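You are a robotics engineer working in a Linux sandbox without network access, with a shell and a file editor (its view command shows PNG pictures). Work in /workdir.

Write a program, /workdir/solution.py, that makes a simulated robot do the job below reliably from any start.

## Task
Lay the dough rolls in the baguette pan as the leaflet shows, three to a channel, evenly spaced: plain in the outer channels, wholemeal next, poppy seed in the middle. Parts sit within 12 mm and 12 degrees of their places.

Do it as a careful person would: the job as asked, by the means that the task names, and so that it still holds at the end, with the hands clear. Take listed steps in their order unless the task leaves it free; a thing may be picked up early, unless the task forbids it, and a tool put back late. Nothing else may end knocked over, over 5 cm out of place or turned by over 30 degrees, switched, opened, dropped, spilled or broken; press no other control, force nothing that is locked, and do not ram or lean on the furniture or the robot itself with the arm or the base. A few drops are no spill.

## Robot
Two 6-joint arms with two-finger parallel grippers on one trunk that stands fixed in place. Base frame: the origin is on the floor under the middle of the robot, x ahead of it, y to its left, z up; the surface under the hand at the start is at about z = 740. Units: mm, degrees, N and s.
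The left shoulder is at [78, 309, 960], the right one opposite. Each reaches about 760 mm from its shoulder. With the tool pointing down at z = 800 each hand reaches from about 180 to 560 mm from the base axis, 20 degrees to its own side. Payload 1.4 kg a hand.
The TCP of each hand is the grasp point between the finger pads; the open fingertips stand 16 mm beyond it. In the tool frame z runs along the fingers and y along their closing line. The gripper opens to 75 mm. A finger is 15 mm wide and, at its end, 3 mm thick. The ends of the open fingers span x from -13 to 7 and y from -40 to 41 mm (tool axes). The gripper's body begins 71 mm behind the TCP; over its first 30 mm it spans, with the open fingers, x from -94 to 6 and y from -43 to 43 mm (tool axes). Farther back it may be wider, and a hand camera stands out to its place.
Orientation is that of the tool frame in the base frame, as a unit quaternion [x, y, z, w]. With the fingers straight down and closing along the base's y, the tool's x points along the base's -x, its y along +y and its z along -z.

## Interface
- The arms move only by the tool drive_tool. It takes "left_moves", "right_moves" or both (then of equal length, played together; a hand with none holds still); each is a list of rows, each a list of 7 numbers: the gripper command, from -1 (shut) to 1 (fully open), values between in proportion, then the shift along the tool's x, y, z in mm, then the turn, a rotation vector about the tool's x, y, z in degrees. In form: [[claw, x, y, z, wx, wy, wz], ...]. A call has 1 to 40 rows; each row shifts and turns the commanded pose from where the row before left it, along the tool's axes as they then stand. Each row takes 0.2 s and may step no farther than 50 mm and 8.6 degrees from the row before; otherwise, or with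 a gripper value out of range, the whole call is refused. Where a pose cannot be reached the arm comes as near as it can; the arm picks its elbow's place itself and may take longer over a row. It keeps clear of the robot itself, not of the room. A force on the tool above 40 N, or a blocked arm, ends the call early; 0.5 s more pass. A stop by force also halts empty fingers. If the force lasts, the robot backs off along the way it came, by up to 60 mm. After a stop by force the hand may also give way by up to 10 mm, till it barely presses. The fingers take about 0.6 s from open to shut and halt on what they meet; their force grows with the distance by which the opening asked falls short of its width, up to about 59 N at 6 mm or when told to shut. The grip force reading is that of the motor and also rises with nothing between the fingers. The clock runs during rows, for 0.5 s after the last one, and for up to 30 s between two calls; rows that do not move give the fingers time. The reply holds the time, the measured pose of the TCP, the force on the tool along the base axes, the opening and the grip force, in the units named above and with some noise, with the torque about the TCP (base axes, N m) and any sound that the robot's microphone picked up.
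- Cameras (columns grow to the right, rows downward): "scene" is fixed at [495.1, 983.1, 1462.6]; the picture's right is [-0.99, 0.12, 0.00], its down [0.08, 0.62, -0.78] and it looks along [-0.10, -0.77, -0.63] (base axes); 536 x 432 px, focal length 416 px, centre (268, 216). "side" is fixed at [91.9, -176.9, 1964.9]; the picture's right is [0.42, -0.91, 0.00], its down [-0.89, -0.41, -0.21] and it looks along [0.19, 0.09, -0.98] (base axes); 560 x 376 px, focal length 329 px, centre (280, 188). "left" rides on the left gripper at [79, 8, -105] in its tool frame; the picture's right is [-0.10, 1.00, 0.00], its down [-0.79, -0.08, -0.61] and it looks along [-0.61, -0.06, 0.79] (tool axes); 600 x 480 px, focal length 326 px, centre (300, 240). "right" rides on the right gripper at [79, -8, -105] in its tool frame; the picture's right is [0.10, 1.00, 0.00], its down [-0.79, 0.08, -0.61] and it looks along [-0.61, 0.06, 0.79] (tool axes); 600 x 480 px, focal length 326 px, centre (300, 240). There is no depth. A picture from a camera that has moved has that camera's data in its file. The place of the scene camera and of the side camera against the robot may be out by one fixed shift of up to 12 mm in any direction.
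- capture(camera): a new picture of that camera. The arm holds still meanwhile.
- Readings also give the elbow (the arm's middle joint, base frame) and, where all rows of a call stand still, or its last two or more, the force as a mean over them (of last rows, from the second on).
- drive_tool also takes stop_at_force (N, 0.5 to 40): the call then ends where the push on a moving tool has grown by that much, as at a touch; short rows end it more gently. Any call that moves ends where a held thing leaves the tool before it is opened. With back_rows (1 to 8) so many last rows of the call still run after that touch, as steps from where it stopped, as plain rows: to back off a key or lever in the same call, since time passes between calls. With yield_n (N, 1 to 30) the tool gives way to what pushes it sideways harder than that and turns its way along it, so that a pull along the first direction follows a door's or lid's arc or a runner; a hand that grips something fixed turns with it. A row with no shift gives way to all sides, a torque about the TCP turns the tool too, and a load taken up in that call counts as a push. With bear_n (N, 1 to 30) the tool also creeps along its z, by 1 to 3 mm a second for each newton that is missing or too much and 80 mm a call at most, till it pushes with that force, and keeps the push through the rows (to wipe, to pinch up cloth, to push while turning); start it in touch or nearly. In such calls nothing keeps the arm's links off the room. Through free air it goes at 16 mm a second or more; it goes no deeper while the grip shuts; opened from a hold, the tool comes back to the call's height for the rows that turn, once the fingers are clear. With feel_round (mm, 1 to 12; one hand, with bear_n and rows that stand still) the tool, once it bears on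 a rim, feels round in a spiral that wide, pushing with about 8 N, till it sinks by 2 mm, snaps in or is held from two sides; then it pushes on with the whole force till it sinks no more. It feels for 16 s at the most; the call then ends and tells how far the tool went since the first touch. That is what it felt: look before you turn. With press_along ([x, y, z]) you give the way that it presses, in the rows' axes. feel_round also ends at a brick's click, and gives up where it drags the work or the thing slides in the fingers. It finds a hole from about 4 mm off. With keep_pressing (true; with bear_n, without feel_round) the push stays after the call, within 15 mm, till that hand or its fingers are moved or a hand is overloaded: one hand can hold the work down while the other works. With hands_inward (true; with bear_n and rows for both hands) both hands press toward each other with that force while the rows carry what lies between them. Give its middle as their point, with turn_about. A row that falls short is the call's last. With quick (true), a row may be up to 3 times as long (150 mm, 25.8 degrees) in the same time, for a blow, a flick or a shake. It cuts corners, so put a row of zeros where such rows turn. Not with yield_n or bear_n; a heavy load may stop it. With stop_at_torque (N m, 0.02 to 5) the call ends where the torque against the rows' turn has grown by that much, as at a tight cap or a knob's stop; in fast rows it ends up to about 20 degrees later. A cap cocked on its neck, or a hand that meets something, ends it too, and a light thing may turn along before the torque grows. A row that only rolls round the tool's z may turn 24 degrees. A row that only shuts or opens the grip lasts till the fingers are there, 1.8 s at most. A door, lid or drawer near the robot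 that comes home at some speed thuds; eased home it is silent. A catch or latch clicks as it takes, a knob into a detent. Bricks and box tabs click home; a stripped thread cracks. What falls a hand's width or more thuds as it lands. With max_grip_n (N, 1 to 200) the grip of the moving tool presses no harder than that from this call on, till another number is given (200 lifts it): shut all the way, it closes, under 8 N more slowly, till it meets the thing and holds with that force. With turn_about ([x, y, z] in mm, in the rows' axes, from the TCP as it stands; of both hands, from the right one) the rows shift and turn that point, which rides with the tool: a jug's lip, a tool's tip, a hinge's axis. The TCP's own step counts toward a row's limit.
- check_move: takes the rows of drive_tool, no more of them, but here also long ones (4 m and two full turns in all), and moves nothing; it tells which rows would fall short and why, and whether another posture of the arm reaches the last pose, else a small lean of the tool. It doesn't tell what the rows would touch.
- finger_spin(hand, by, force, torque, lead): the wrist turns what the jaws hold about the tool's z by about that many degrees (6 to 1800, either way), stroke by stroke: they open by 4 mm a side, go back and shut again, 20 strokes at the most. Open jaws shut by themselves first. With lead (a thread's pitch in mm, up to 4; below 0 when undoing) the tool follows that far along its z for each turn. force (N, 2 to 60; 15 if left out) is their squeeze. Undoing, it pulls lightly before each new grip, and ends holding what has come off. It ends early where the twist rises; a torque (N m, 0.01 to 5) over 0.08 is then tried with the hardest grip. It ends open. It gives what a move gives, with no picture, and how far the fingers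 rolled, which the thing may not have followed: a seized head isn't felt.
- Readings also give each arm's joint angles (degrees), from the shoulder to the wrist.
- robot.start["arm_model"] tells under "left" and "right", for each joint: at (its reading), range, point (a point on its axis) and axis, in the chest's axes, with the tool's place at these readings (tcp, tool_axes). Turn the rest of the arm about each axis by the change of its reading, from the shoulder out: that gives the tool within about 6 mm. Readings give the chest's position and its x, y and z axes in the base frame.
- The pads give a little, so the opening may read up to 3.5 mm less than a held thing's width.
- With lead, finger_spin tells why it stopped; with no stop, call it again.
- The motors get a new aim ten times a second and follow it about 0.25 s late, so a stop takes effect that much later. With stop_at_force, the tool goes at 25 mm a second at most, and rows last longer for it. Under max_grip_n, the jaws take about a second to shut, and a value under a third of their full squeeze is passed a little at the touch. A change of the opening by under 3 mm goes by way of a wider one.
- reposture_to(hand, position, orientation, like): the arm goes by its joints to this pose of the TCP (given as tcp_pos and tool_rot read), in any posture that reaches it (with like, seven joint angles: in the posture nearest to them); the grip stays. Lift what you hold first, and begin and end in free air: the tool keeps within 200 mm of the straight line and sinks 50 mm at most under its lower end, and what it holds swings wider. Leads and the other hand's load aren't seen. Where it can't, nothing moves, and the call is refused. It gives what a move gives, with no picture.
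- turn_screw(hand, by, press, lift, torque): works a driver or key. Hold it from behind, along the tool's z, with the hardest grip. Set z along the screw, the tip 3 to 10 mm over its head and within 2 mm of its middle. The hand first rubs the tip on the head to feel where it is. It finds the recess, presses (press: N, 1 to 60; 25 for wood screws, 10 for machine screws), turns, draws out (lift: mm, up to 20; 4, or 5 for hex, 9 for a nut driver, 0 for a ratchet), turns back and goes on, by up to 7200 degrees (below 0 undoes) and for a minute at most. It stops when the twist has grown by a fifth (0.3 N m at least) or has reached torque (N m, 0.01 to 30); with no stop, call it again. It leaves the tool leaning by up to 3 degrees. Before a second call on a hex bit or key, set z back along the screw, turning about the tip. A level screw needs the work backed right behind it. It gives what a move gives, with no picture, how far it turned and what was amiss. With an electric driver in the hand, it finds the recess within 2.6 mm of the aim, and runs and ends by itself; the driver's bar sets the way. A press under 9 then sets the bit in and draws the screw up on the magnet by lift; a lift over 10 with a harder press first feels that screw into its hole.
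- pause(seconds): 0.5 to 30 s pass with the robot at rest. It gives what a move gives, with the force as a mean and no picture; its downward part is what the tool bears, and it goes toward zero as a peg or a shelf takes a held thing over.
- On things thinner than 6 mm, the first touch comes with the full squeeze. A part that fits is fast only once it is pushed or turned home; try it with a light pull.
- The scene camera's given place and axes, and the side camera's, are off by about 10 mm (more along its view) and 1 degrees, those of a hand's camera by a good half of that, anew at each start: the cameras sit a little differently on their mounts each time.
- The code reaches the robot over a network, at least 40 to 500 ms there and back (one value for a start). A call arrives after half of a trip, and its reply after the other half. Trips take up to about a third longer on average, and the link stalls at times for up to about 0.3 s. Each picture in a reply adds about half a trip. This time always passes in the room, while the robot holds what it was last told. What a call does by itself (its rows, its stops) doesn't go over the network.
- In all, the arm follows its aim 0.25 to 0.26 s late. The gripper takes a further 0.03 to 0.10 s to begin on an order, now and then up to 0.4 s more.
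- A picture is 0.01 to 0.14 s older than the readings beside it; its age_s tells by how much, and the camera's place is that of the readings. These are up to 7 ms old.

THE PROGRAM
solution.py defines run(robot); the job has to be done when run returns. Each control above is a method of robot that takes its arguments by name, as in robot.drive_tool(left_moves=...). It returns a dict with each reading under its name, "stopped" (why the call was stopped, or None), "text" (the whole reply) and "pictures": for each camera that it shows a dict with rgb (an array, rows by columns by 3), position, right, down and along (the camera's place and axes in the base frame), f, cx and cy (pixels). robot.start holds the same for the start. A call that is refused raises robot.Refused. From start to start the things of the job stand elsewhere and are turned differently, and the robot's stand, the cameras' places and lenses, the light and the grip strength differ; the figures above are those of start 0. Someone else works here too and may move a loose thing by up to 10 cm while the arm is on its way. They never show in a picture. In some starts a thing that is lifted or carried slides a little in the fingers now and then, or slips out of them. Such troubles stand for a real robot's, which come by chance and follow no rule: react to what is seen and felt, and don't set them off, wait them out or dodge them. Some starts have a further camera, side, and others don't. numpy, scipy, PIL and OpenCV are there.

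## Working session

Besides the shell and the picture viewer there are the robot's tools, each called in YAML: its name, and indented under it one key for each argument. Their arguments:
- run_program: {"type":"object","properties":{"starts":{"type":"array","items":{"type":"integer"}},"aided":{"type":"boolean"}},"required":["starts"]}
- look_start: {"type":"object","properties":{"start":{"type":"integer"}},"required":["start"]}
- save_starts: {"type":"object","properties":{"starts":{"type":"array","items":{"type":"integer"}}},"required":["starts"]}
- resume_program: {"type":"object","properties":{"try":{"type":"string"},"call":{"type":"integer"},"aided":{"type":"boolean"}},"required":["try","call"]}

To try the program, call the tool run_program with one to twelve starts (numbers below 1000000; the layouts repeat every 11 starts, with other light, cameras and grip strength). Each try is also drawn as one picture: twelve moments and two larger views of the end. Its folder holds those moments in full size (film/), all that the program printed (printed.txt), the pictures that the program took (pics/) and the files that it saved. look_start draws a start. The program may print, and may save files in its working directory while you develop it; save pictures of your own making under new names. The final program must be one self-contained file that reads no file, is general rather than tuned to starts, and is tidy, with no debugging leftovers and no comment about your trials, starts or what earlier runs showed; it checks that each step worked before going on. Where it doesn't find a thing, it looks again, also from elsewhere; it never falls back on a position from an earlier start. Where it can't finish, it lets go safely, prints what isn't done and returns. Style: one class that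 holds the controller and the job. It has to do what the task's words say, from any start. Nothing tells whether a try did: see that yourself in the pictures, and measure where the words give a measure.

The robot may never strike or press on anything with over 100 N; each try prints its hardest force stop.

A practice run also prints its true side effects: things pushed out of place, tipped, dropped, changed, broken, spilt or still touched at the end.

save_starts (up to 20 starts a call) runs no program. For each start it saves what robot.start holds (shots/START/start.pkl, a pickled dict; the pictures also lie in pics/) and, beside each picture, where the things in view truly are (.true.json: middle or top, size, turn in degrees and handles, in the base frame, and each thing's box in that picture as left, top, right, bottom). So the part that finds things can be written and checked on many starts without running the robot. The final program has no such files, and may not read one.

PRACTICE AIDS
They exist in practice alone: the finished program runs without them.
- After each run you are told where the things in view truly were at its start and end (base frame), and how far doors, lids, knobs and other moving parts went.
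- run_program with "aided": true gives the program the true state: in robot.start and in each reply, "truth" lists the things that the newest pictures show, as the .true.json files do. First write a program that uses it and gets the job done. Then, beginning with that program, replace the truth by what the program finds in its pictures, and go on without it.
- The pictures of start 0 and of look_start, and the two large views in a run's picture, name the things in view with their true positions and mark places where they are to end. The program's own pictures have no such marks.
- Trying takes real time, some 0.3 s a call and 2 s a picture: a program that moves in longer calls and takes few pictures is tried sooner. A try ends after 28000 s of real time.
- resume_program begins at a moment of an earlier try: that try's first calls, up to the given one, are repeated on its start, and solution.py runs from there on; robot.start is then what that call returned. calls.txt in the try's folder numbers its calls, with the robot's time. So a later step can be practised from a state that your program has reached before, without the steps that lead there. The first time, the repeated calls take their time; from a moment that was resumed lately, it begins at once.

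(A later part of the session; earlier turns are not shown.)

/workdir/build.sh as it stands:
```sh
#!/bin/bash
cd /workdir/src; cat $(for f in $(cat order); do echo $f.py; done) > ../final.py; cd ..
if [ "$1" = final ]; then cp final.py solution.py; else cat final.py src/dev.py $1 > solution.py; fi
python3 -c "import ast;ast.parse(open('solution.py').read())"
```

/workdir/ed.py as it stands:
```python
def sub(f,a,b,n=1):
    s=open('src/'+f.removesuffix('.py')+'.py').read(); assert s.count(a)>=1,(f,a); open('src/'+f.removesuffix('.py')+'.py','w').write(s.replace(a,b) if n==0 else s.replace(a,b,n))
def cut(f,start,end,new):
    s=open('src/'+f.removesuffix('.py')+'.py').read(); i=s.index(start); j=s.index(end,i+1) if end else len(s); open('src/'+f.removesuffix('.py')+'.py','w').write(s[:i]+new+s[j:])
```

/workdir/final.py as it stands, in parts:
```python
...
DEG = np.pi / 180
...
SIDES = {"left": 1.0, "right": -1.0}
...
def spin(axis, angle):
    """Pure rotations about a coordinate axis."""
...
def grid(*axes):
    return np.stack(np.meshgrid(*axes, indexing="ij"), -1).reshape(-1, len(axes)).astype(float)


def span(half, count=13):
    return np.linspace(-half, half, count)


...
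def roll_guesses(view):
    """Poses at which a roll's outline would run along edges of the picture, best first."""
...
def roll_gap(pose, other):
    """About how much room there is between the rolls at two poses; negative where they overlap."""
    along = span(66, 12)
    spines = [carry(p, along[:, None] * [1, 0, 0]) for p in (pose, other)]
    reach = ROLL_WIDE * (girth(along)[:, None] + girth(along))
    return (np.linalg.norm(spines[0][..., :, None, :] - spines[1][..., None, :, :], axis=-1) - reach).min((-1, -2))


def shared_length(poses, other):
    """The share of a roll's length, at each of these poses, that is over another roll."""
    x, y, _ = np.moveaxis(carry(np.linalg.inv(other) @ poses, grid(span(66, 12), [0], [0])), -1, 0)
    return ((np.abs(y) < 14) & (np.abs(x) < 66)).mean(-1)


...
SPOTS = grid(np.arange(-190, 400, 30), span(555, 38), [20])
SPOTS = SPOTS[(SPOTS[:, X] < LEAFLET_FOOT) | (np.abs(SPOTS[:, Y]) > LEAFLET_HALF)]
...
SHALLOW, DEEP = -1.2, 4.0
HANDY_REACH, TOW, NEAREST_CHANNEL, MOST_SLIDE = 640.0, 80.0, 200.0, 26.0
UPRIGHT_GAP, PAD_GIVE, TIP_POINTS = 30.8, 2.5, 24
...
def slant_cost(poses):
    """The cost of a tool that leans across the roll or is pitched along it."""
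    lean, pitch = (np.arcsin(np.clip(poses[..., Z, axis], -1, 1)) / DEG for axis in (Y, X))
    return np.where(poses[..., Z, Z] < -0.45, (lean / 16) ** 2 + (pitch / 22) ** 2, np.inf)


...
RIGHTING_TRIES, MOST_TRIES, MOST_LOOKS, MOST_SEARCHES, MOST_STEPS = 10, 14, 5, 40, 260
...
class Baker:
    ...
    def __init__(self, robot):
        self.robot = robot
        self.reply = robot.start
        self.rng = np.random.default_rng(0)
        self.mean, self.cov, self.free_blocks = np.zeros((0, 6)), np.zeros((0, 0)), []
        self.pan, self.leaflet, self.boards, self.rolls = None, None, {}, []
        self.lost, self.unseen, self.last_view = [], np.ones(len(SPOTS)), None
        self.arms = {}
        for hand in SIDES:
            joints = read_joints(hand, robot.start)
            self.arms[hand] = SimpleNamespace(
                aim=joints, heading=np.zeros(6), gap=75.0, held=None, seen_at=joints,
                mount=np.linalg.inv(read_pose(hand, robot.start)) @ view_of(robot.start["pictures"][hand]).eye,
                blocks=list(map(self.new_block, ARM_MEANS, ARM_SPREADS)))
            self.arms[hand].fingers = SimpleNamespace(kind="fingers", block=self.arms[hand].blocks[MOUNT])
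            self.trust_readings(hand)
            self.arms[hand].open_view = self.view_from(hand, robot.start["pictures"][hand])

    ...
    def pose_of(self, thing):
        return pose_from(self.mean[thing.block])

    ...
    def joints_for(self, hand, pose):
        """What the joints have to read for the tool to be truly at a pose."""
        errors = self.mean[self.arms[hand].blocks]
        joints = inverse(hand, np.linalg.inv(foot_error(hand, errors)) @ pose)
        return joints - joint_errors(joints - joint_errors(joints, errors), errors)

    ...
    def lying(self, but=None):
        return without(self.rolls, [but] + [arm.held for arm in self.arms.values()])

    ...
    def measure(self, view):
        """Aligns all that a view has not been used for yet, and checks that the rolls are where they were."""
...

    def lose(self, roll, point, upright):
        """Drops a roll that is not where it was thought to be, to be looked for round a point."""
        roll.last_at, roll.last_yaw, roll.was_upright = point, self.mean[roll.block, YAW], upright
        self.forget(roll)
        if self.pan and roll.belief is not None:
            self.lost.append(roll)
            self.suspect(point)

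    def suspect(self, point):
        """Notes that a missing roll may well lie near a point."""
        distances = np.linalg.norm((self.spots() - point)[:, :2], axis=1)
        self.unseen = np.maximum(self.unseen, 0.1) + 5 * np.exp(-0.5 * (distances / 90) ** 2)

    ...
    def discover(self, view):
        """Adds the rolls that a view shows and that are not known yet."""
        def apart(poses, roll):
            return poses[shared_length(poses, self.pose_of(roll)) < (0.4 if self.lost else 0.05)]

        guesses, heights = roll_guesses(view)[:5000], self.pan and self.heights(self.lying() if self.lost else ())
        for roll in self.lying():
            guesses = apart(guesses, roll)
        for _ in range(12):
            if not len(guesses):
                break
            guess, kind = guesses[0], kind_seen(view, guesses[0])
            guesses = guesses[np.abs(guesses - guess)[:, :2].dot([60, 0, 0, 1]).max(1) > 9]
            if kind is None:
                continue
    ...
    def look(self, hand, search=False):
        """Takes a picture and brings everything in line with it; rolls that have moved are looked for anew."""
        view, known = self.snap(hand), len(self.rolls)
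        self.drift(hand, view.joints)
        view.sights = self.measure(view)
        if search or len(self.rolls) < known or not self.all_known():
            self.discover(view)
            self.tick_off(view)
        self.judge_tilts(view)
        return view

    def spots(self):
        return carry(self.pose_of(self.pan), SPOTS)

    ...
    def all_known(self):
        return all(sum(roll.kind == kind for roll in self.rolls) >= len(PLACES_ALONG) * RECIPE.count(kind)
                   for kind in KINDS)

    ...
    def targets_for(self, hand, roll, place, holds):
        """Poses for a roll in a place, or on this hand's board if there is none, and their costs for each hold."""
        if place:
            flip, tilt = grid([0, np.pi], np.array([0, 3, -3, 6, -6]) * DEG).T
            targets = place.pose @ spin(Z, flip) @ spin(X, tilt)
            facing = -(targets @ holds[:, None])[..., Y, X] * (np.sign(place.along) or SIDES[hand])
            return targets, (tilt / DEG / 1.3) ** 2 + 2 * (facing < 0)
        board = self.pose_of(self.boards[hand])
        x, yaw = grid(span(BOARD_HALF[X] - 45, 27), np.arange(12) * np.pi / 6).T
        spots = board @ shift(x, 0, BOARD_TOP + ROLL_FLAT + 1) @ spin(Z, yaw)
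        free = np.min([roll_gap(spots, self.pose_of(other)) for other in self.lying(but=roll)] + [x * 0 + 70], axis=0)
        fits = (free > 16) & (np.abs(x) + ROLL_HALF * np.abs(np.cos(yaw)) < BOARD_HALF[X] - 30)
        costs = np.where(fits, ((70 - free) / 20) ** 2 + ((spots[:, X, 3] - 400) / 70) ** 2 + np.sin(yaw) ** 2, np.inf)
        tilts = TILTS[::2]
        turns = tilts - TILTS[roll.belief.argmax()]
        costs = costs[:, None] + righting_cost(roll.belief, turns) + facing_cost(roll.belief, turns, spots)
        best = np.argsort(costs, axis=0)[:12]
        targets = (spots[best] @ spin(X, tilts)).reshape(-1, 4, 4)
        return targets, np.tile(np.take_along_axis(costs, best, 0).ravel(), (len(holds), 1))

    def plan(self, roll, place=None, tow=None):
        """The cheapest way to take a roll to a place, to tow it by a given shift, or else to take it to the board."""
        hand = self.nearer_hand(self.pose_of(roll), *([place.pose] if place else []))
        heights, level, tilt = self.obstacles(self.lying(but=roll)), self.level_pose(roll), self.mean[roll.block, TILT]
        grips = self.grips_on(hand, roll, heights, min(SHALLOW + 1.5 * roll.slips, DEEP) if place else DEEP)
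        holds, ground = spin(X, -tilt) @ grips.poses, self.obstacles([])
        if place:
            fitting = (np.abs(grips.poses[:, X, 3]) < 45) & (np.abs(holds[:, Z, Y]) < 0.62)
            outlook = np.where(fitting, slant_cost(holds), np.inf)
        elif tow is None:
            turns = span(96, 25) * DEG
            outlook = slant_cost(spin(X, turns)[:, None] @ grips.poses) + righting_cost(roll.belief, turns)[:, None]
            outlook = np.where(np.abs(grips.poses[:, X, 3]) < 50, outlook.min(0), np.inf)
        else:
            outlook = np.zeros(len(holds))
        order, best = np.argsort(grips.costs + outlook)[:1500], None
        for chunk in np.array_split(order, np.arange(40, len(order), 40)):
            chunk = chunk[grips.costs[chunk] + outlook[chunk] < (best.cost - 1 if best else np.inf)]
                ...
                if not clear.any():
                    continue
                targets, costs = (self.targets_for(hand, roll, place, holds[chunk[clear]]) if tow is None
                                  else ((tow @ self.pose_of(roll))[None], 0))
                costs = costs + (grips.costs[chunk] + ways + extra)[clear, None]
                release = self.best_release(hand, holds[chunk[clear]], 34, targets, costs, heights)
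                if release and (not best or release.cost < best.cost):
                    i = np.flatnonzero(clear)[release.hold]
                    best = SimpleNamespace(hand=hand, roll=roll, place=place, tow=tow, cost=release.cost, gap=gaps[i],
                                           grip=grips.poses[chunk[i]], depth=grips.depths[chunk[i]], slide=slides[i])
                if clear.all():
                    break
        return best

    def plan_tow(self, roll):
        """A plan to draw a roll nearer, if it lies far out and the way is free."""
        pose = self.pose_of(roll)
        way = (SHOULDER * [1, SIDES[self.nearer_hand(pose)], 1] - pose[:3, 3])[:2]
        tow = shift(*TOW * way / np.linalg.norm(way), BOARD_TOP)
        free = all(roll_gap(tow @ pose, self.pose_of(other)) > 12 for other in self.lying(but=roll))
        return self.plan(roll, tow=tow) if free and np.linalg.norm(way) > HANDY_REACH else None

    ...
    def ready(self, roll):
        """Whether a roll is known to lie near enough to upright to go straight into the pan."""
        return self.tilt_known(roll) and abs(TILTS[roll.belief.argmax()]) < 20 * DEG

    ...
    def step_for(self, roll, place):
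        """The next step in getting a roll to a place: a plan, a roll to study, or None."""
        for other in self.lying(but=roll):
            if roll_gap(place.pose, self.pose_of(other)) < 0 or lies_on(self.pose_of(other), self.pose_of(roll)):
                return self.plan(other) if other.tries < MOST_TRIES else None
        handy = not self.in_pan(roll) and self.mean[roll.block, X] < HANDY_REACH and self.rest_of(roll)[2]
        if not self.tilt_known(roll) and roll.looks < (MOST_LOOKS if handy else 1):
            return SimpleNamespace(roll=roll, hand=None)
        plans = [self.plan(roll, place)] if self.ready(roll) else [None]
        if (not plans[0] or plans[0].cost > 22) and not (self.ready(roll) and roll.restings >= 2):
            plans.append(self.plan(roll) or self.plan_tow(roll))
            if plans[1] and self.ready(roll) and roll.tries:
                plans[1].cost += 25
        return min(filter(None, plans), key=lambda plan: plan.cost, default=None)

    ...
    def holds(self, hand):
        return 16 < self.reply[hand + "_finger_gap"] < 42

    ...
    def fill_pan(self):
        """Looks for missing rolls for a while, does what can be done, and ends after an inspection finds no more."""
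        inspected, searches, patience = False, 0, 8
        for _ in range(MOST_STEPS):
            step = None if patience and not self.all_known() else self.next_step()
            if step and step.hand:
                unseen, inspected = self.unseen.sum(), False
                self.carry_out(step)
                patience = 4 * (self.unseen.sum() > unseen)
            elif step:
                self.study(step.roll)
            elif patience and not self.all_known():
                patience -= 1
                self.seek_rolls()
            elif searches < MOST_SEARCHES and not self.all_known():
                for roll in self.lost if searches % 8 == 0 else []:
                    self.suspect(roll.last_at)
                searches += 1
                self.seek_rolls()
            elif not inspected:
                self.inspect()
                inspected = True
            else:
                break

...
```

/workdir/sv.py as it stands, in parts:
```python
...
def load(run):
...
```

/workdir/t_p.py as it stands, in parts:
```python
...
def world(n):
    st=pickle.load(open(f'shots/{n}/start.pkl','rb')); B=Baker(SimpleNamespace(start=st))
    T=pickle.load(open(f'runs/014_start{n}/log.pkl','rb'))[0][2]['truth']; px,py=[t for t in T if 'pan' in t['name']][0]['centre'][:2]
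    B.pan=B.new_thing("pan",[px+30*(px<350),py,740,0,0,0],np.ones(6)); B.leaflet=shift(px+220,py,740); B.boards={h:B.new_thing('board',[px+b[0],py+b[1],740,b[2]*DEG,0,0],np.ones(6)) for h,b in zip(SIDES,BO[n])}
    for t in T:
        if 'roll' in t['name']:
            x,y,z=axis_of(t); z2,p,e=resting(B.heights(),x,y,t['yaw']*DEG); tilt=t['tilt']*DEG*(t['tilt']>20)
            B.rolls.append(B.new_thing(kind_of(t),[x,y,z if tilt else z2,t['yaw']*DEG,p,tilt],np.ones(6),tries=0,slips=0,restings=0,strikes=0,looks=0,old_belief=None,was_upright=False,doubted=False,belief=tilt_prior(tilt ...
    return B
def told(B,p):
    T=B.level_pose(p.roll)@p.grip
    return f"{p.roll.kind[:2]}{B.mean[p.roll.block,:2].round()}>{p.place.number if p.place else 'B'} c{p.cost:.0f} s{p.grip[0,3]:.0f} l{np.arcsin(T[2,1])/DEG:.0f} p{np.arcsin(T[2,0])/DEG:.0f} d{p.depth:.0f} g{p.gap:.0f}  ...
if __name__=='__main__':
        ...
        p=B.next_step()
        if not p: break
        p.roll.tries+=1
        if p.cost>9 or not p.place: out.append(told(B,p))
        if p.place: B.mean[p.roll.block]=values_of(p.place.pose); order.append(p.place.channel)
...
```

```bash
cd /workdir && cat > e37.py <<'EOF'
from ed import *
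sub('c5','''            flip, tilt = grid([0, np.pi], np.array([0, 3, -3, 6, -6]) * DEG).T
            targets = place.pose @ spin(Z, flip) @ spin(X, tilt)
            facing = -(targets @ holds[:, None])[..., Y, X] * (np.sign(place.along) or SIDES[hand])
            return targets, (tilt / DEG / 1.3) ** 2 + 2 * (facing < 0)
''','''            flip, tilt = grid([0, np.pi], span(6, 9) * DEG).T
            targets = place.pose @ spin(Z, flip) @ spin(X, tilt)
            poses = targets @ holds[:, None]
            # The lower of two leaning fingers keeps the roll up on one flank, from where it will roll back a little.
            lean, facing = poses[..., X, Z] / DEG, -poses[..., Y, X] * (np.sign(place.along) or SIDES[hand])
            return targets, ((targets[:, X, Z] / DEG - 0.3 * lean) / 1.5) ** 2 + (lean / 4.5) ** 2 + 2 * (facing < 0)
''')
sub('c5','''            outlook = np.where(fitting, slant_cost(holds), np.inf)
''','''            outlook = np.where(fitting, slant_cost(holds) + (holds[:, Z, Y] / DEG / 7) ** 2, np.inf)
''')
sub('c5','''                    best = SimpleNamespace(hand=hand, roll=roll, place=place, tow=tow, cost=release.cost, gap=gaps[i],
''','''                    best = SimpleNamespace(hand=hand, roll=roll, place=place, tow=tow, cost=release.cost, gap=gaps[i], release=release.pose,
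''')
# duplicates, stacked guesses
sub('c4','''        view.sights = self.measure(view)
''','''        view.sights = self.measure(view)
        self.drop_doubles()
''')
sub('c2','''    def lose(self, roll, point, upright):''','''    def drop_doubles(self):
        """Drops a roll that has turned out to be in the very place of one that was known before."""
        rolls = self.lying()
        for index, roll in enumerate(rolls):
            if any(roll_gap(self.pose_of(roll), self.pose_of(other)) < -20 for other in rolls[:index]):
                self.lose(roll, self.mean[roll.block, :3].copy(), False)

    def lose(self, roll, point, upright):''')
sub('c2','''        """Adds the rolls that a view shows and that are not known yet."""
        def apart(poses, roll):
            return poses[shared_length(poses, self.pose_of(roll)) < (0.4 if self.lost else 0.05)]

        guesses, heights = roll_guesses(view)[:5000], self.pan and self.heights(self.lying() if self.lost else ())
''','''        """Adds the rolls that a view shows and that are not known yet; a dropped one may lie on top of others."""
        def apart(poses, roll):
            return poses[shared_length(poses, self.pose_of(roll)) < (0.4 if piled else 0.05)]

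        piled = any(old.tries for old in self.lost) or self.searches > MOST_SEARCHES / 3
        guesses, heights = roll_guesses(view)[:5000], self.pan and self.heights(self.lying() if piled else ())
''')
sub('c1','''self.lost, self.unseen, self.last_view = [], np.ones(len(SPOTS)), None''','''self.lost, self.unseen, self.searches, self.last_view = [], np.ones(len(SPOTS)), 0, None''')
sub('c6','''inspected, searches, patience = False, 0, 8''','''inspected, patience = False, 8''')
sub('c6','''            elif searches < MOST_SEARCHES and not self.all_known():
                for roll in self.lost if searches % 8 == 0 else []:
                    self.suspect(roll.last_at)
                searches += 1
''','''            elif self.searches < MOST_SEARCHES and not self.all_known():
                for roll in self.lost if self.searches % 8 == 0 else []:
                    self.suspect(roll.last_at)
                self.searches += 1
''')
EOF
python3 e37.py && python3 - <<'EOF'
s=open('t_p.py').read()
s=s.replace("e{B.joints_for(p.hand,T)[2]/DEG:.0f}\"","e{B.joints_for(p.hand,T)[2]/DEG:.0f} R{p.release[0,2]/DEG:.0f},{np.arcsin(p.release[2,0])/DEG:.0f}e{B.joints_for(p.hand,p.release)[2]/DEG:.0f}\"")
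s=s.replace("if p.cost>9 or not p.place:","if p.cost>12 or not p.place or abs(p.release[0,2])>6*DEG:")
s=s.replace("pickle.load(open(f'runs/014_start{n}/log.pkl','rb'))","pickle.load(open({4:'runs/016_start4',7:'runs/031_start7'}.get(n,f'runs/014_start{n}')+'/log.pkl','rb'))")
s=s.replace("p.roll.tries+=1","p.roll.tries+=1; p.roll.restings+=not p.place")
open('t_p.py','w').write(s)
EOF
(python3 t_p.py 1 8 10 0 2 > o1.txt 2>&1 &  python3 t_p.py 3 4 5 6 7 9 > o2.txt 2>&1; wait); cat o1.txt o2.txt
```

```text
1 7 000111222333444 pl[ 586. -327.]>2 c16 s23 l-16 p-38 d-1 g55 sl0 e80 R10,-39e36; po[753. 596.]>B c19 s-71 l24 p-42 d4 g44 sl0 e35 R37,-42e82TOW; po[679. 565.]>B c38 s-32 l-4 p-40 d4 g54 sl0 e38 R3,-40e90; wh[ 726. -346.]>B c12 s-33 l-4 p-38 d4 g54 sl0 e37 R22,-48e128; pl[758. 391.]>B c16 s32 l-36 p-31 d4 g54 sl6 e34 R36,-39e114 LEFT [] []
8 7 000111222333444 pl[631. 529.]>0 c10 s29 l12 p16 d-1 g54 sl0 e37 R9,16e48; pl[ 568. -375.]>1 c4 s2 l8 p8 d-1 g55 sl0 e58 R6,8e46; wh[ 618. -446.]>4 c5 s5 l-8 p16 d-1 g55 sl0 e38 R-6,16e65; po[689. 525.]>B c12 s15 l28 p14 d4 g55 sl5 e36 R12,15e107; po[ 702. -423.]>7 c17 s-19 l-20 p22 d-1 g55 sl0 e35 R-14,23e88; wh[763. 471.]>B c46 s-22 l52 p-5 d1 g46 sl5 e39 R-7,-7e77 LEFT [] []
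10 5 000111222333444 wh[669. 421.]>3 c16 s11 l-16 p-38 d-1 g55 sl0 e36 R-9,-39e60; wh[ 630. -496.]>4 c7 s7 l-12 p16 d-1 g55 sl0 e34 R-9,16e64; po[ 774. -457.]>B c92 s21 l44 p-22 d-1 g47 sl5 e27 R-7,-26e82; po[763. 244.]>B c21 s45 l8 p-43 d4 g52 sl0 e38 R37,-40e115; wh[767. 439.]>B c48 s2 l48 p-5 d1 g55 sl8 e34 R-26,-7e108 LEFT [] []
0 5 000111222333444 po[664. 514.]>B c12 s0 l-28 p-0 d4 g55 sl4 e42 R23,-0e102; wh[727. 319.]>B c35 s-27 l-32 p-14 d4 g54 sl4 e40 R31,-13e123 LEFT [] []
2 4 000111222333444 pl[665. 553.]>0 c19 s31 l20 p22 d-1 g54 sl0 e35 R14,23e69; po[739. 366.]>B c12 s20 l-20 p-37 d4 g55 sl0 e40 R-3,-40e89 LEFT [] []
3 13 000111222333444 wh[683. 465.]>B c9 s0 l28 p-0 d4 g55 sl4 e40 R11,-0e109; wh[ 675. -294.]>5 c10 s31 l12 p-23 d-1 g54 sl0 e41 R-8,-24e62; wh[ 195. -386.]>10 c19 s-38 l16 p8 d-1 g44 sl0 e149 R11,8e157; wh[666. 326.]>B c16 s18 l-12 p-31 d4 g54 sl0 e35 R31,-27e93; pl[159. 507.]>12 c15 s0 l20 p-0 d-1 g55 sl0 e123 R-15,-0e148; pl[ 312. -388.]>13 c15 s-0 l16 p-0 d-1 g55 sl0 e147 R-13,-0e131; pl[ 253. -387.]>14 c15 s0 l16 p-0 d-1 g55 sl0 e134 R-13,-0e84 LEFT [] []
4 5 000111222333444 wh[ 676. -319.]>5 c18 s-2 l-20 p-8 d-1 g55 sl0 e33 R14,-8e63; po[706. 468.]>B c17 s44 l-12 p-32 d4 g52 sl0 e34 R-4,-40e49; wh[ 213. -381.]>10 c8 s-2 l-12 p-8 d-1 g55 sl0 e145 R9,-8e137 LEFT [] []
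5 4 000111222333444 po[651. 507.]>6 c11 s-7 l16 p23 d-1 g55 sl0 e35 R-10,23e110; wh[742. 440.]>B c41 s0 l44 p-0 d3 g55 sl7 e44 R-22,-0e102; wh[ 192. -441.]>10 c4 s-17 l-8 p16 d-1 g55 sl0 e122 R-6,16e135 LEFT [] []
6 4 000111222333444 po[756. 384.]>B c46 s32 l24 p-36 d4 g54 sl0 e35 R0,-35e58; wh[ 709. -418.]>B c57 s5 l28 p-21 d4 g55 sl5 e35 R23,-20e88 LEFT [] []
Traceback (most recent call last):
  File "/workdir/t_p.py", line 21, in <module>
    p.roll.tries+=1; p.roll.restings+=not p.place
                                          ^^^^^^^
AttributeError: 'types.SimpleNamespace' object has no attribute 'place'
```

```bash
cd /workdir && cat > e38.py <<'EOF'
from ed import *
sub('c5','''        if (not plans[0] or plans[0].cost > 22) and not (self.ready(roll) and roll.restings >= 2):
            plans.append(self.plan(roll) or self.plan_tow(roll))
            if plans[1] and self.ready(roll) and roll.tries:
                plans[1].cost += 25
''','''        # A roll that can only be taken at a slant is better laid on the middle of the board first.
        awkward = not roll.tries and abs(self.mean[roll.block, X] - HANDY_X) > 190
        if (not plans[0] or plans[0].cost > (9 if awkward else 22)) and not (self.ready(roll) and roll.restings >= 2):
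            plans.append(self.plan(roll) or self.plan_tow(roll))
            if all(plans):
                plans[1].cost += 25 * bool(roll.tries) - 8 * awkward
''')
sub('c5','((spots[:, X, 3] - 400) / 70) ** 2','((spots[:, X, 3] - HANDY_X) / 70) ** 2')
sub('plan','HANDY_REACH, TOW, NEAREST_CHANNEL, MOST_SLIDE = 640.0, 80.0, 200.0, 26.0','HANDY_X, HANDY_REACH, TOW, NEAREST_CHANNEL, MOST_SLIDE = 405.0, 640.0, 80.0, 200.0, 26.0')
EOF
python3 e38.py; sed -i 's/if not p: break/if not p or not p.hand: break/' t_p.py; grep -h "slid" runs/02[2-9]_start3/trace.txt runs/029_start*/trace.txt | cut -c1-250; for d in 26 34 40; do sed "s/px+30\*/px+$d*/" t_p.py > t_p2.py; python3 t_p2.py 3; done
```

```text
 110.6 c45 p17 slid ('left', np.float64(26.0)) pan [358.8  45.3] y-0.0 true [('five channel baguette pan', [358.0, 45.0, 757.0], -90.0)]
3 20 000111222333444 wh[683. 465.]>B c1 s0 l28 p-0 d4 g55 sl4 e40 R11,-0e109; wh[ 675. -294.]>B c-0 s15 l20 p-15 d4 g55 sl1 e40 R20,-15e114; wh[ 195. -386.]>B c11 s-36 l20 p-0 d4 g44 sl0 e146 R14,-0e44; wh[666. 326.]>B c16 s18 l-12 p-31 d4 g54 sl0 e35 R31,-27e89; pl[159. 507.]>B c-5 s-26 l0 p8 d4 g54 sl0 e120 R-8,8e67; pl[409. 510.]>12 c18 s-0 l20 p-0 d-1 g55 sl0 e94 R-15,-0e149; pl[ 312. -388.]>13 c19 s-0 l20 p-0 d-1 g55 sl0 e151 R-15,-0e130; pl[ 253. -387.]>14 c19 s0 l20 p-0 d-1 g55 sl0 e130 R-15,-0e83 LEFT [] []
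3 14 000111222333444 wh[683. 465.]>B c1 s0 l28 p-0 d4 g55 sl4 e40 R11,-0e109; wh[ 675. -294.]>B c-0 s15 l20 p-15 d4 g55 sl1 e40 R20,-15e114; wh[ 195. -386.]>B c11 s-36 l20 p-0 d4 g44 sl0 e146 R14,-0e44; wh[666. 326.]>B c16 s18 l-12 p-31 d4 g54 sl0 e35 R31,-27e89; pl[159. 507.]>B c-5 s-26 l0 p8 d4 g54 sl0 e120 R-8,8e67; pl[409. 510.]>12 c9 s-0 l12 p-0 d-1 g55 sl0 e89 R-9,-0e154; pl[ 312. -388.]>13 c11 s-0 l12 p-0 d-1 g55 sl0 e143 R-9,-0e133; pl[ 253. -387.]>14 c11 s0 l12 p-0 d-1 g55 sl0 e138 R-9,-0e86 LEFT [] []
3 10 000111222333444 wh[683. 465.]>B c1 s0 l28 p-0 d4 g55 sl4 e40 R11,-0e109; wh[ 675. -294.]>B c-0 s15 l20 p-15 d4 g55 sl1 e40 R20,-15e114; wh[ 195. -386.]>B c11 s-36 l20 p-0 d4 g44 sl0 e146 R14,-0e44; wh[666. 326.]>B c16 s18 l-12 p-31 d4 g54 sl0 e35 R31,-27e89; pl[159. 507.]>12 c7 s-36 l8 p-0 d-1 g52 sl0 e122 R-6,-0e155; pl[ 312. -388.]>13 c6 s-0 l8 p-0 d-1 g55 sl0 e139 R-6,-0e134; pl[ 253. -387.]>14 c7 s-0 l8 p-0 d-1 g55 sl0 e150 R-6,-0e87 LEFT [] []
```

```bash
cd /workdir && ls runs/024_start3 runs/024_start3/film | head -40; grep -n "slid\|ease\|STOP" runs/024_start3/trace.txt | head; grep -n "LEAFLET\|MOST_SLIDE" e2*.py e3[0-4].py | cut -c1-170 | head -20; python3 - <<'EOF'
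import pickle,numpy as np
L=pickle.load(open('runs/024_start3/log.pkl','rb'))
for i,(n,k,r) in enumerate(L[28:40],28):
    if 'left_force' in r: print(i,n,r['left_tcp_pos'],r['left_force'],[ (t['name'][:5],t['centre']) for t in r.get('truth',[]) if 'roll' not in t['name']])
EOF
```

```text
runs/024_start3:
calls.txt
film
film.png
log.pkl
pics
printed.txt
solution.py

runs/024_start3/film:
00_0s.png
01_20s.png
02_43s.png
03_72s.png
04_90s.png
05_115s.png
06_149s.png
07_179s.png
08_217s.png
09_261s.png
10_306s.png
11_342s.png
e29.py:17:    behind, before = points @ [LEAFLET_SLOPE, 0, -1], eyes @ [-LEAFLET_SLOPE, 0, 1]
e29.py:20:    return (behind > 0) & (before > 0) & (np.abs(y) < LEAFLET_HALF - 12) & (z < LEAFLET_TOP)grep: runs/024_start3/trace.txt: No such file or directory
```

```bash
cd /workdir && grep -l slid runs/*/trace.txt; R=$(dirname $(grep -l slid runs/*/trace.txt | tail -1)); python3 - $R <<'EOF'
import pickle,numpy as np,sys
L=pickle.load(open(sys.argv[1]+'/log.pkl','rb'))
for i,(n,k,r) in enumerate(L[27:38],27):
    if 'left_force' in r: print(i,n,r['left_tcp_pos'],r['left_force'],[ (t['name'][:5],t['centre']) for t in r.get('truth',[]) if 'roll' not in t['name']])
import cv2,glob
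F=sorted(glob.glob(sys.argv[1]+'/film/*.png')); a,b=cv2.imread(F[0]),cv2.imread(F[-1]); cv2.imwrite('crop.png',np.hstack([a,b])); print(a.shape)
EOF
ls runs/02*_start24 -d
```

```text
runs/019_start3/trace.txt
runs/021_start3/trace.txt
runs/023_start3/trace.txt
runs/031_start0/trace.txt
runs/031_start1/trace.txt
runs/031_start10/trace.txt
runs/031_start5/trace.txt
runs/031_start7/trace.txt
runs/031_start8/trace.txt
runs/032_start1/trace.txt
runs/032_start10/trace.txt
runs/032_start6/trace.txt
runs/032_start8/trace.txt
27 drive_tool [191.0, 486.3, 1057.9] [-0.2, 0.5, 0.8] [('five ', [430.0, 95.0, 757.0])]
28 drive_tool [363.6, 571.3, 950.3] [-3.6, -2.5, -1.3] [('five ', [430.0, 95.0, 757.0])]
30 drive_tool [375.7, 378.5, 952.5] [3.3, 1.8, 0.5] [('five ', [430.0, 95.0, 757.0])]
32 drive_tool [194.4, 489.0, 1060.1] [0.6, -1.6, -1.9] [('five ', [430.0, 95.0, 757.0])]
33 drive_tool [194.3, 489.3, 1060.4] [0.4, -0.4, -2.9] [('five ', [430.0, 95.0, 757.0])]
35 drive_tool [194.3, 489.6, 1060.7] [-0.1, -0.8, -1.7] [('five ', [430.0, 95.0, 757.0])]
37 drive_tool [194.2, 489.8, 1061.1] [0.9, -0.4, -1.4] [('five ', [430.0, 95.0, 757.0])]
(400, 640, 3)
runs/029_start24
```

View /workdir/crop.png

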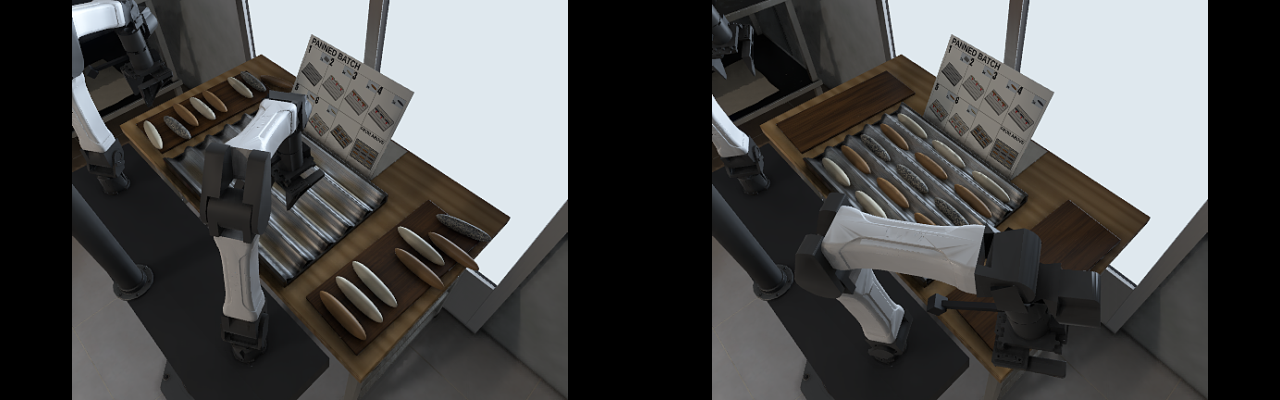

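```bash
cd /workdir && grep -h "slid (" runs/*/trace.txt | cut -c1-200; python3 - runs/023_start3 <<'EOF'
import pickle,numpy as np,sys
L=pickle.load(open(sys.argv[1]+'/log.pkl','rb'))
for i,(n,k,r) in enumerate(L[27:42],27):
    if 'left_force' in r: print(i,n,r['left_tcp_pos'],r['left_force'],[ (t['name'][:5],t['centre']) for t in r.get('truth',[]) if 'roll' not in t['name']])
import cv2,glob
F=sorted(glob.glob(sys.argv[1]+'/film/*.png')); a,b=cv2.imread(F[0]),cv2.imread(F[-1]); cv2.imwrite('crop.png',cv2.resize(np.hstack([a[:,70:570],b[:,70:570]]),None,fx=1.6,fy=1.6))
EOF
```

```text
  79.4 c37 p17 slid ('left', np.float64(36.0)) pan [326.2  45.9] y1.1 true [('five channel baguette pan', [330.0, 45.0, 757.0], -90.0)]
 102.9 c49 p22 slid ('right', np.float64(37.5347205945651)) pan [326.1  46.3] y1.2 true [('five channel baguette pan', [330.0, 45.0, 757.0], -90.0)]
 124.7 c60 p27 slid ('left', np.float64(37.57234088901271)) pan [325.2  46.7] y1.2 true [('five channel baguette pan', [330.0, 45.0, 757.0], -90.0)]
 108.4 c45 p17 slid ('left', np.float64(35.55254722723055)) pan [330.2  46.5] y0.6 true [('five channel baguette pan', [330.0, 45.0, 757.0], -90.0)]
 108.4 c45 p17 slid ('right', np.float64(36.74962284978676)) pan [330.2  46.5] y0.6 true [('five channel baguette pan', [330.0, 45.0, 757.0], -90.0)]
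 157.4 c63 p22 slid ('left', np.float64(36.74962284978676)) pan [334.5  46.8] y0.7 true [('five channel baguette pan', [335.0, 45.0, 757.0], -90.0)]
 110.6 c45 p17 slid ('left', np.float64(26.0)) pan [358.8  45.3] y-0.0 true [('five channel baguette pan', [358.0, 45.0, 757.0], -90.0)]
27 drive_tool [191.1, 487.2, 1055.7] [0.9, 0.9, 1.4] [('five ', [330.0, 45.0, 757.0])]
28 drive_tool [409.3, 28.7, 849.1] [-4.6, 3.8, -0.1] [('five ', [330.0, 45.0, 757.0])]
30 drive_tool [412.6, 31.4, 789.8] [-0.2, -1.6, 1.1] [('five ', [330.0, 45.0, 757.0])]
31 drive_tool [413.2, 31.5, 777.9] [0.4, -0.5, 2.0] [('five ', [330.0, 45.0, 757.0])]
32 drive_tool [433.0, 37.9, 773.7] [-11.7, 3.2, 4.9] [('five ', [330.0, 45.0, 757.0])]
33 drive_tool [453.0, 37.2, 778.5] [-14.0, 4.6, 5.6] [('five ', [345.0, 45.0, 757.0])]
34 drive_tool [471.0, 34.1, 780.6] [-10.7, 3.1, 6.8] [('five ', [358.0, 45.0, 757.0])]
35 drive_tool [444.5, 34.1, 780.5] [5.7, -4.4, -1.1] [('five ', [358.0, 45.0, 757.0])]
36 drive_tool [445.3, 34.9, 852.8] [0.0, 0.1, -1.7] [('five ', [358.0, 45.0, 757.0])]
37 drive_tool [322.3, 322.5, 1024.2] [2.1, 0.8, 1.6] [('five ', [358.0, 45.0, 757.0])]
39 drive_tool [422.6, 104.0, 999.9] [-4.0, 1.1, -2.4] [('five ', [358.0, 45.0, 757.0])]
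41 drive_tool [191.8, 490.1, 1056.7] [1.7, 1.6, 1.9] [('five ', [358.0, 45.0, 757.0])]
```

View /workdir/crop.png

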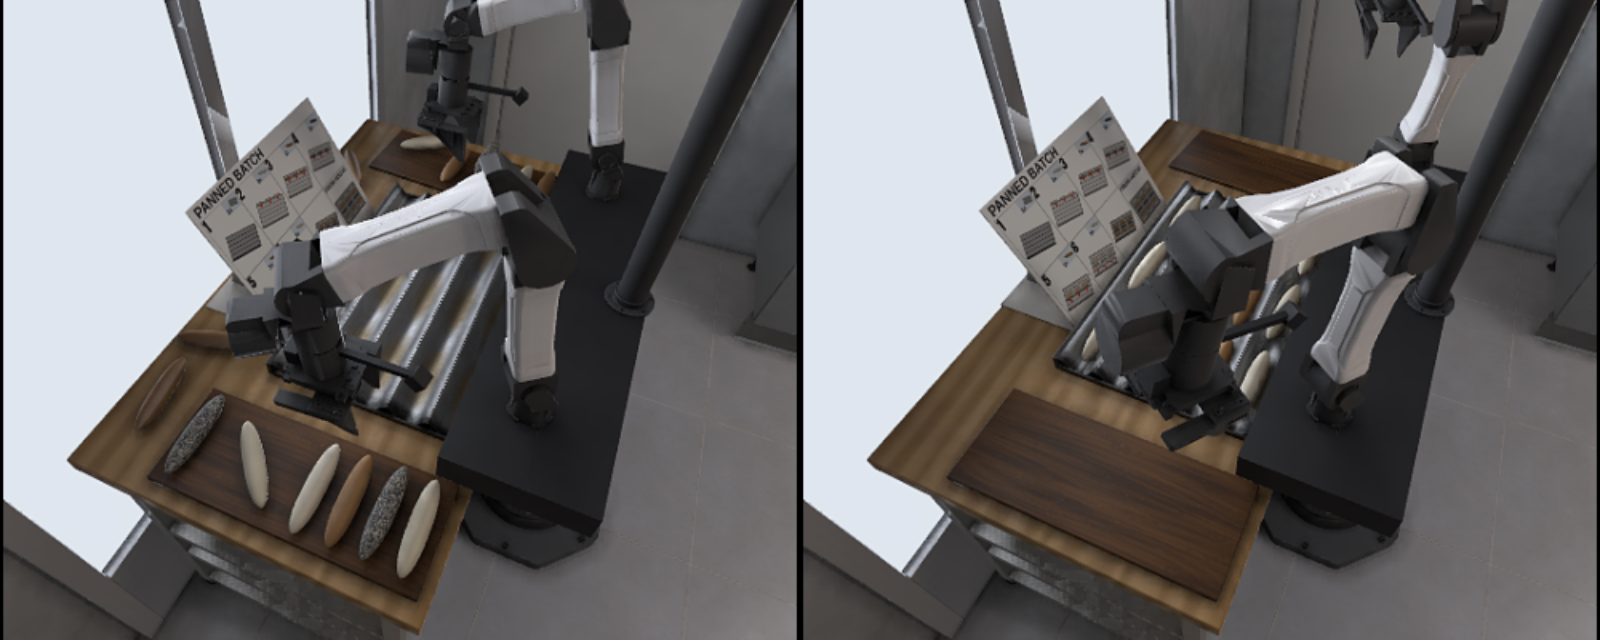

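```bash
cd /workdir && sed -i 's/405.0, 640.0, 80.0, 200.0, 26.0/405.0, 640.0, 80.0, 212.0, 35.0/' src/plan.py && ./build.sh
```

```text
(no output)
```

run_program:
  starts: [3,0,7,2,4]
  aided: true

```text
start 3: the program ran to its end; ended at 92 s after 36 calls; force stops 0; side effects: order pan is still touched; picture: runs/033_start3/film.png
truly, at the start (base frame, mm): five channel baguette pan middle [330.0, 45.0, 757.0], turned -90.0 degrees; plain dough roll middle [159.0, 507.0, 767.0], turned -88.0 degrees; poppy seed dough roll middle [217.0, 506.0, 767.0], turned -91.0 degrees; wholemeal dough roll middle [276.0, 512.0, 767.0], turned -88.0 degrees; plain dough roll middle [334.0, 515.0, 767.0], turned -88.0 degrees; wholemeal dough roll middle [666.0, 326.0, 756.0], turned 14.0 degrees; wholemeal dough roll middle [683.0, 465.0, 755.0], turned 98.0 degrees; plain dough roll middle [448.0, 519.0, 767.0], turned -48.0 degrees; poppy seed dough roll middle [569.0, 512.0, 767.0], turned -89.0 degrees; wholemeal dough roll middle [195.0, -386.0, 767.0], turned -94.0 degrees; plain dough roll middle [253.0, -387.0, 767.0], turned -93.0 degrees; plain dough roll middle [312.0, -388.0, 767.0], turned -96.0 degrees; poppy seed dough roll middle [363.0, -459.0, 767.0], turned 87.0 degrees; wholemeal dough roll middle [429.0, -396.0, 767.0], turned -95.0 degrees; plain dough roll middle [527.0, -463.0, 767.0], turned 33.0 degrees; wholemeal dough roll middle [675.0, -294.0, 755.0], turned 127.0 degrees
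truly, at the end (base frame, mm): five channel baguette pan middle [332.0, 45.0, 757.0], turned -90.0 degrees; plain dough roll middle [159.0, 507.0, 767.0], turned -88.0 degrees; poppy seed dough roll middle [217.0, 506.0, 767.0], turned -91.0 degrees; wholemeal dough roll middle [276.0, 512.0, 767.0], turned -88.0 degrees; plain dough roll middle [334.0, 515.0, 767.0], turned -88.0 degrees; wholemeal dough roll middle [666.0, 326.0, 756.0], turned 14.0 degrees; wholemeal dough roll middle [683.0, 465.0, 755.0], turned 98.0 degrees; plain dough roll middle [448.0, 519.0, 767.0], turned -48.0 degrees; poppy seed dough roll middle [569.0, 512.0, 767.0], turned -89.0 degrees; wholemeal dough roll middle [195.0, -386.0, 767.0], turned -94.0 degrees; plain dough roll middle [253.0, -387.0, 767.0], turned -93.0 degrees; plain dough roll middle [312.0, -388.0, 767.0], turned -96.0 degrees; poppy seed dough roll middle [363.0, -459.0, 767.0], turned 87.0 degrees; wholemeal dough roll middle [429.0, -396.0, 767.0], turned -95.0 degrees; plain dough roll middle [527.0, -463.0, 767.0], turned 33.0 degrees; wholemeal dough roll middle [675.0, -294.0, 755.0], turned 127.0 degrees
  r = _umath_linalg.det(a, signature=signature)
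Stopped early: SVD did not converge
Not done: no roll lies right in channel 1 at 190 mm, channel 1 at -190 mm, channel 1 at 0 mm, channel 2 at 190 mm, channel 2 at -190 mm, channel 2 at 0 mm, channel 3 at 190 mm, channel 3 at -190 mm, channel 3 at 0 mm, channel 4 at 190 mm, channel 4 at -190 mm, channel 4 at 0 mm, channel 5 at 190 mm, channel 5 at -190 mm, channel 5 at 0 mm

start 0: the program ran to its end; ended at 1300 s after 639 calls; force stops 1, the hardest at 40 N; side effects: none; picture: runs/033_start0/film.png
truly, at the start (base frame, mm): five channel baguette pan middle [380.0, -5.0, 757.0], turned -90.0 degrees; plain dough roll middle [238.0, 413.0, 767.0], turned -86.0 degrees; poppy seed dough roll middle [296.0, 414.0, 767.0], turned -88.0 degrees; wholemeal dough roll middle [354.0, 422.0, 767.0], turned -86.0 degrees; plain dough roll middle [413.0, 427.0, 767.0], turned -86.0 degrees; wholemeal dough roll middle [727.0, 319.0, 756.0], turned 67.0 degrees; wholemeal dough roll middle [494.0, 397.0, 767.0], turned 72.0 degrees; plain dough roll middle [588.0, 433.0, 767.0], turned -88.0 degrees; poppy seed dough roll middle [664.0, 514.0, 767.0], turned -65.0 degrees; wholemeal dough roll middle [220.0, -440.0, 767.0], turned 84.0 degrees; plain dough roll middle [284.0, -427.0, 767.0], turned -92.0 degrees; plain dough roll middle [343.0, -427.0, 767.0], turned -95.0 degrees; poppy seed dough roll middle [401.0, -435.0, 767.0], turned -96.0 degrees; wholemeal dough roll middle [460.0, -433.0, 767.0], turned -94.0 degrees; plain dough roll middle [518.0, -442.0, 767.0], turned -92.0 degrees; wholemeal dough roll middle [654.0, -407.0, 767.0], turned -51.0 degrees
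truly, at the end (base frame, mm): five channel baguette pan middle [380.0, -5.0, 757.0], turned -90.0 degrees; plain dough roll middle [223.0, -10.0, 761.0], turned -91.0 degrees; poppy seed dough roll middle [382.0, -11.0, 761.0], turned 88.0 degrees; wholemeal dough roll middle [301.0, 176.0, 761.0], turned -93.0 degrees; plain dough roll middle [223.0, 175.0, 761.0], turned -93.0 degrees; wholemeal dough roll middle [304.0, -7.0, 761.0], turned 87.0 degrees; wholemeal dough roll middle [457.0, 177.0, 761.0], turned -90.0 degrees; plain dough roll middle [537.0, 178.0, 761.0], turned 89.0 degrees; poppy seed dough roll middle [381.0, 177.0, 761.0], turned 89.0 degrees; wholemeal dough roll middle [460.0, -192.0, 761.0], turned 87.0 degrees; plain dough roll middle [223.0, -196.0, 761.0], turned -92.0 degrees; plain dough roll middle [538.0, -10.0, 761.0], turned 86.0 degrees; poppy seed dough roll middle [379.0, -195.0, 761.0], turned -93.0 degrees; wholemeal dough roll middle [460.0, -11.0, 761.0], turned 87.0 degrees; plain dough roll middle [535.0, -193.0, 761.0], turned -92.0 degrees; wholemeal dough roll middle [301.0, -198.0, 761.0], turned -92.0 degrees
All rolls lie in their places.

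start 7: the program ran to its end; ended at 1799 s after 760 calls; force stops 1, the hardest at 41 N; side effects: none; picture: runs/033_start7/film.png
truly, at the start (base frame, mm): five channel baguette pan middle [380.0, 95.0, 757.0], turned -90.0 degrees; plain dough roll middle [235.0, 545.0, 767.0], turned -86.0 degrees; poppy seed dough roll middle [294.0, 546.0, 767.0], turned -89.0 degrees; wholemeal dough roll middle [352.0, 553.0, 767.0], turned -86.0 degrees; plain dough roll middle [411.0, 558.0, 767.0], turned -86.0 degrees; wholemeal dough roll middle [469.0, 552.0, 767.0], turned -88.0 degrees; wholemeal dough roll middle [528.0, 560.0, 767.0], turned -89.0 degrees; plain dough roll middle [586.0, 562.0, 767.0], turned -88.0 degrees; poppy seed dough roll middle [699.0, 538.0, 756.0], turned 86.0 degrees; wholemeal dough roll middle [229.0, -367.0, 767.0], turned -87.0 degrees; plain dough roll middle [288.0, -362.0, 767.0], turned -86.0 degrees; plain dough roll middle [346.0, -355.0, 767.0], turned -89.0 degrees; poppy seed dough roll middle [405.0, -357.0, 767.0], turned -90.0 degrees; wholemeal dough roll middle [463.0, -350.0, 767.0], turned -88.0 degrees; plain dough roll middle [747.0, -332.0, 752.0], turned -95.0 degrees; wholemeal dough roll middle [590.0, -317.0, 767.0], turned 105.0 degrees
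truly, at the end (base frame, mm): five channel baguette pan middle [380.0, 95.0, 757.0], turned -90.0 degrees; plain dough roll middle [538.0, 97.0, 761.0], turned 88.0 degrees; poppy seed dough roll middle [379.0, 284.0, 761.0], turned -91.0 degrees; wholemeal dough roll middle [302.0, 285.0, 761.0], turned -91.0 degrees; plain dough roll middle [224.0, 285.0, 761.0], turned -89.0 degrees; wholemeal dough roll middle [460.0, 95.0, 761.0], turned 89.0 degrees; wholemeal dough roll middle [457.0, 284.0, 761.0], turned -93.0 degrees; plain dough roll middle [538.0, 283.0, 761.0], turned 86.0 degrees; poppy seed dough roll middle [381.0, 96.0, 761.0], turned 90.0 degrees; wholemeal dough roll middle [303.0, -95.0, 761.0], turned 89.0 degrees; plain dough roll middle [226.0, -96.0, 761.0], turned 89.0 degrees; plain dough roll middle [538.0, -94.0, 761.0], turned 86.0 degrees; poppy seed dough roll middle [379.0, -96.0, 761.0], turned -91.0 degrees; wholemeal dough roll middle [459.0, -96.0, 761.0], turned 89.0 degrees; plain dough roll middle [223.0, 95.0, 761.0], turned -91.0 degrees; wholemeal dough roll middle [301.0, 94.0, 761.0], turned -92.0 degrees
All rolls lie in their places.

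start 2: the program ran to its end; ended at 954 s after 475 calls; force stops 0; side effects: none; picture: runs/033_start2/film.png
truly, at the start (base frame, mm): five channel baguette pan middle [380.0, 45.0, 757.0], turned -90.0 degrees; plain dough roll middle [234.0, 525.0, 767.0], turned -89.0 degrees; poppy seed dough roll middle [309.0, 513.0, 767.0], turned -95.0 degrees; wholemeal dough roll middle [368.0, 515.0, 767.0], turned -92.0 degrees; plain dough roll middle [427.0, 514.0, 767.0], turned -92.0 degrees; wholemeal dough roll middle [484.0, 502.0, 767.0], turned -94.0 degrees; wholemeal dough roll middle [543.0, 503.0, 767.0], turned -95.0 degrees; plain dough roll middle [665.0, 553.0, 767.0], turned -93.0 degrees; poppy seed dough roll middle [739.0, 366.0, 756.0], turned -150.0 degrees; wholemeal dough roll middle [209.0, -421.0, 767.0], turned -90.0 degrees; plain dough roll middle [268.0, -419.0, 767.0], turned -90.0 degrees; plain dough roll middle [327.0, -417.0, 767.0], turned -93.0 degrees; poppy seed dough roll middle [385.0, -422.0, 767.0], turned -93.0 degrees; wholemeal dough roll middle [444.0, -418.0, 767.0], turned -92.0 degrees; plain dough roll middle [502.0, -424.0, 767.0], turned -90.0 degrees; wholemeal dough roll middle [627.0, -463.0, 767.0], turned 117.0 degrees
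truly, at the end (base frame, mm): five channel baguette pan middle [380.0, 45.0, 757.0], turned -90.0 degrees; plain dough roll middle [535.0, 233.0, 761.0], turned -91.0 degrees; poppy seed dough roll middle [379.0, 235.0, 761.0], turned -91.0 degrees; wholemeal dough roll middle [301.0, 237.0, 761.0], turned -91.0 degrees; plain dough roll middle [535.0, 45.0, 761.0], turned -92.0 degrees; wholemeal dough roll middle [460.0, 49.0, 761.0], turned 88.0 degrees; wholemeal dough roll middle [457.0, 234.0, 761.0], turned -93.0 degrees; plain dough roll middle [223.0, 234.0, 761.0], turned -91.0 degrees; poppy seed dough roll middle [382.0, 48.0, 761.0], turned 89.0 degrees; wholemeal dough roll middle [304.0, 47.0, 761.0], turned 90.0 degrees; plain dough roll middle [226.0, -144.0, 761.0], turned 90.0 degrees; plain dough roll middle [225.0, 45.0, 761.0], turned 90.0 degrees; poppy seed dough roll middle [379.0, -143.0, 761.0], turned -91.0 degrees; wholemeal dough roll middle [457.0, -145.0, 761.0], turned -91.0 degrees; plain dough roll middle [535.0, -147.0, 761.0], turned -92.0 degrees; wholemeal dough roll middle [301.0, -148.0, 761.0], turned -91.0 degrees
All rolls lie in their places.

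start 4: the program ran to its end; ended at 887 s after 483 calls; force stops 0; side effects: none; picture: runs/033_start4/film.png
truly, at the start (base frame, mm): five channel baguette pan middle [380.0, 45.0, 757.0], turned -90.0 degrees; plain dough roll middle [201.0, 506.0, 767.0], turned -77.0 degrees; poppy seed dough roll middle [284.0, 472.0, 767.0], turned -90.0 degrees; wholemeal dough roll middle [342.0, 478.0, 767.0], turned -88.0 degrees; plain dough roll middle [401.0, 482.0, 767.0], turned -88.0 degrees; wholemeal dough roll middle [459.0, 474.0, 767.0], turned -89.0 degrees; wholemeal dough roll middle [518.0, 480.0, 767.0], turned -90.0 degrees; plain dough roll middle [576.0, 481.0, 767.0], turned -90.0 degrees; poppy seed dough roll middle [706.0, 468.0, 761.0], turned -156.0 degrees; wholemeal dough roll middle [213.0, -381.0, 767.0], turned -91.0 degrees; plain dough roll middle [271.0, -380.0, 767.0], turned -90.0 degrees; plain dough roll middle [330.0, -378.0, 767.0], turned -94.0 degrees; poppy seed dough roll middle [388.0, -385.0, 767.0], turned -94.0 degrees; wholemeal dough roll middle [676.0, -319.0, 755.0], turned 89.0 degrees; plain dough roll middle [506.0, -388.0, 767.0], turned -91.0 degrees; wholemeal dough roll middle [564.0, -392.0, 767.0], turned -92.0 degrees
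truly, at the end (base frame, mm): five channel baguette pan middle [380.0, 45.0, 757.0], turned -90.0 degrees; plain dough roll middle [223.0, 236.0, 761.0], turned -90.0 degrees; poppy seed dough roll middle [378.0, 235.0, 761.0], turned -92.0 degrees; wholemeal dough roll middle [303.0, 236.0, 761.0], turned -91.0 degrees; plain dough roll middle [535.0, 235.0, 761.0], turned -90.0 degrees; wholemeal dough roll middle [459.0, 46.0, 761.0], turned 88.0 degrees; wholemeal dough roll middle [457.0, 235.0, 761.0], turned -92.0 degrees; plain dough roll middle [537.0, 45.0, 761.0], turned 88.0 degrees; poppy seed dough roll middle [381.0, 47.0, 761.0], turned 90.0 degrees; wholemeal dough roll middle [301.0, -147.0, 761.0], turned -91.0 degrees; plain dough roll middle [225.0, -146.0, 761.0], turned 89.0 degrees; plain dough roll middle [225.0, 41.0, 761.0], turned 90.0 degrees; poppy seed dough roll middle [379.0, -143.0, 761.0], turned -91.0 degrees; wholemeal dough roll middle [303.0, 43.0, 761.0], turned 90.0 degrees; plain dough roll middle [534.0, -144.0, 761.0], turned -93.0 degrees; wholemeal dough roll middle [459.0, -146.0, 761.0], turned 88.0 degrees
All rolls lie in their places.
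```

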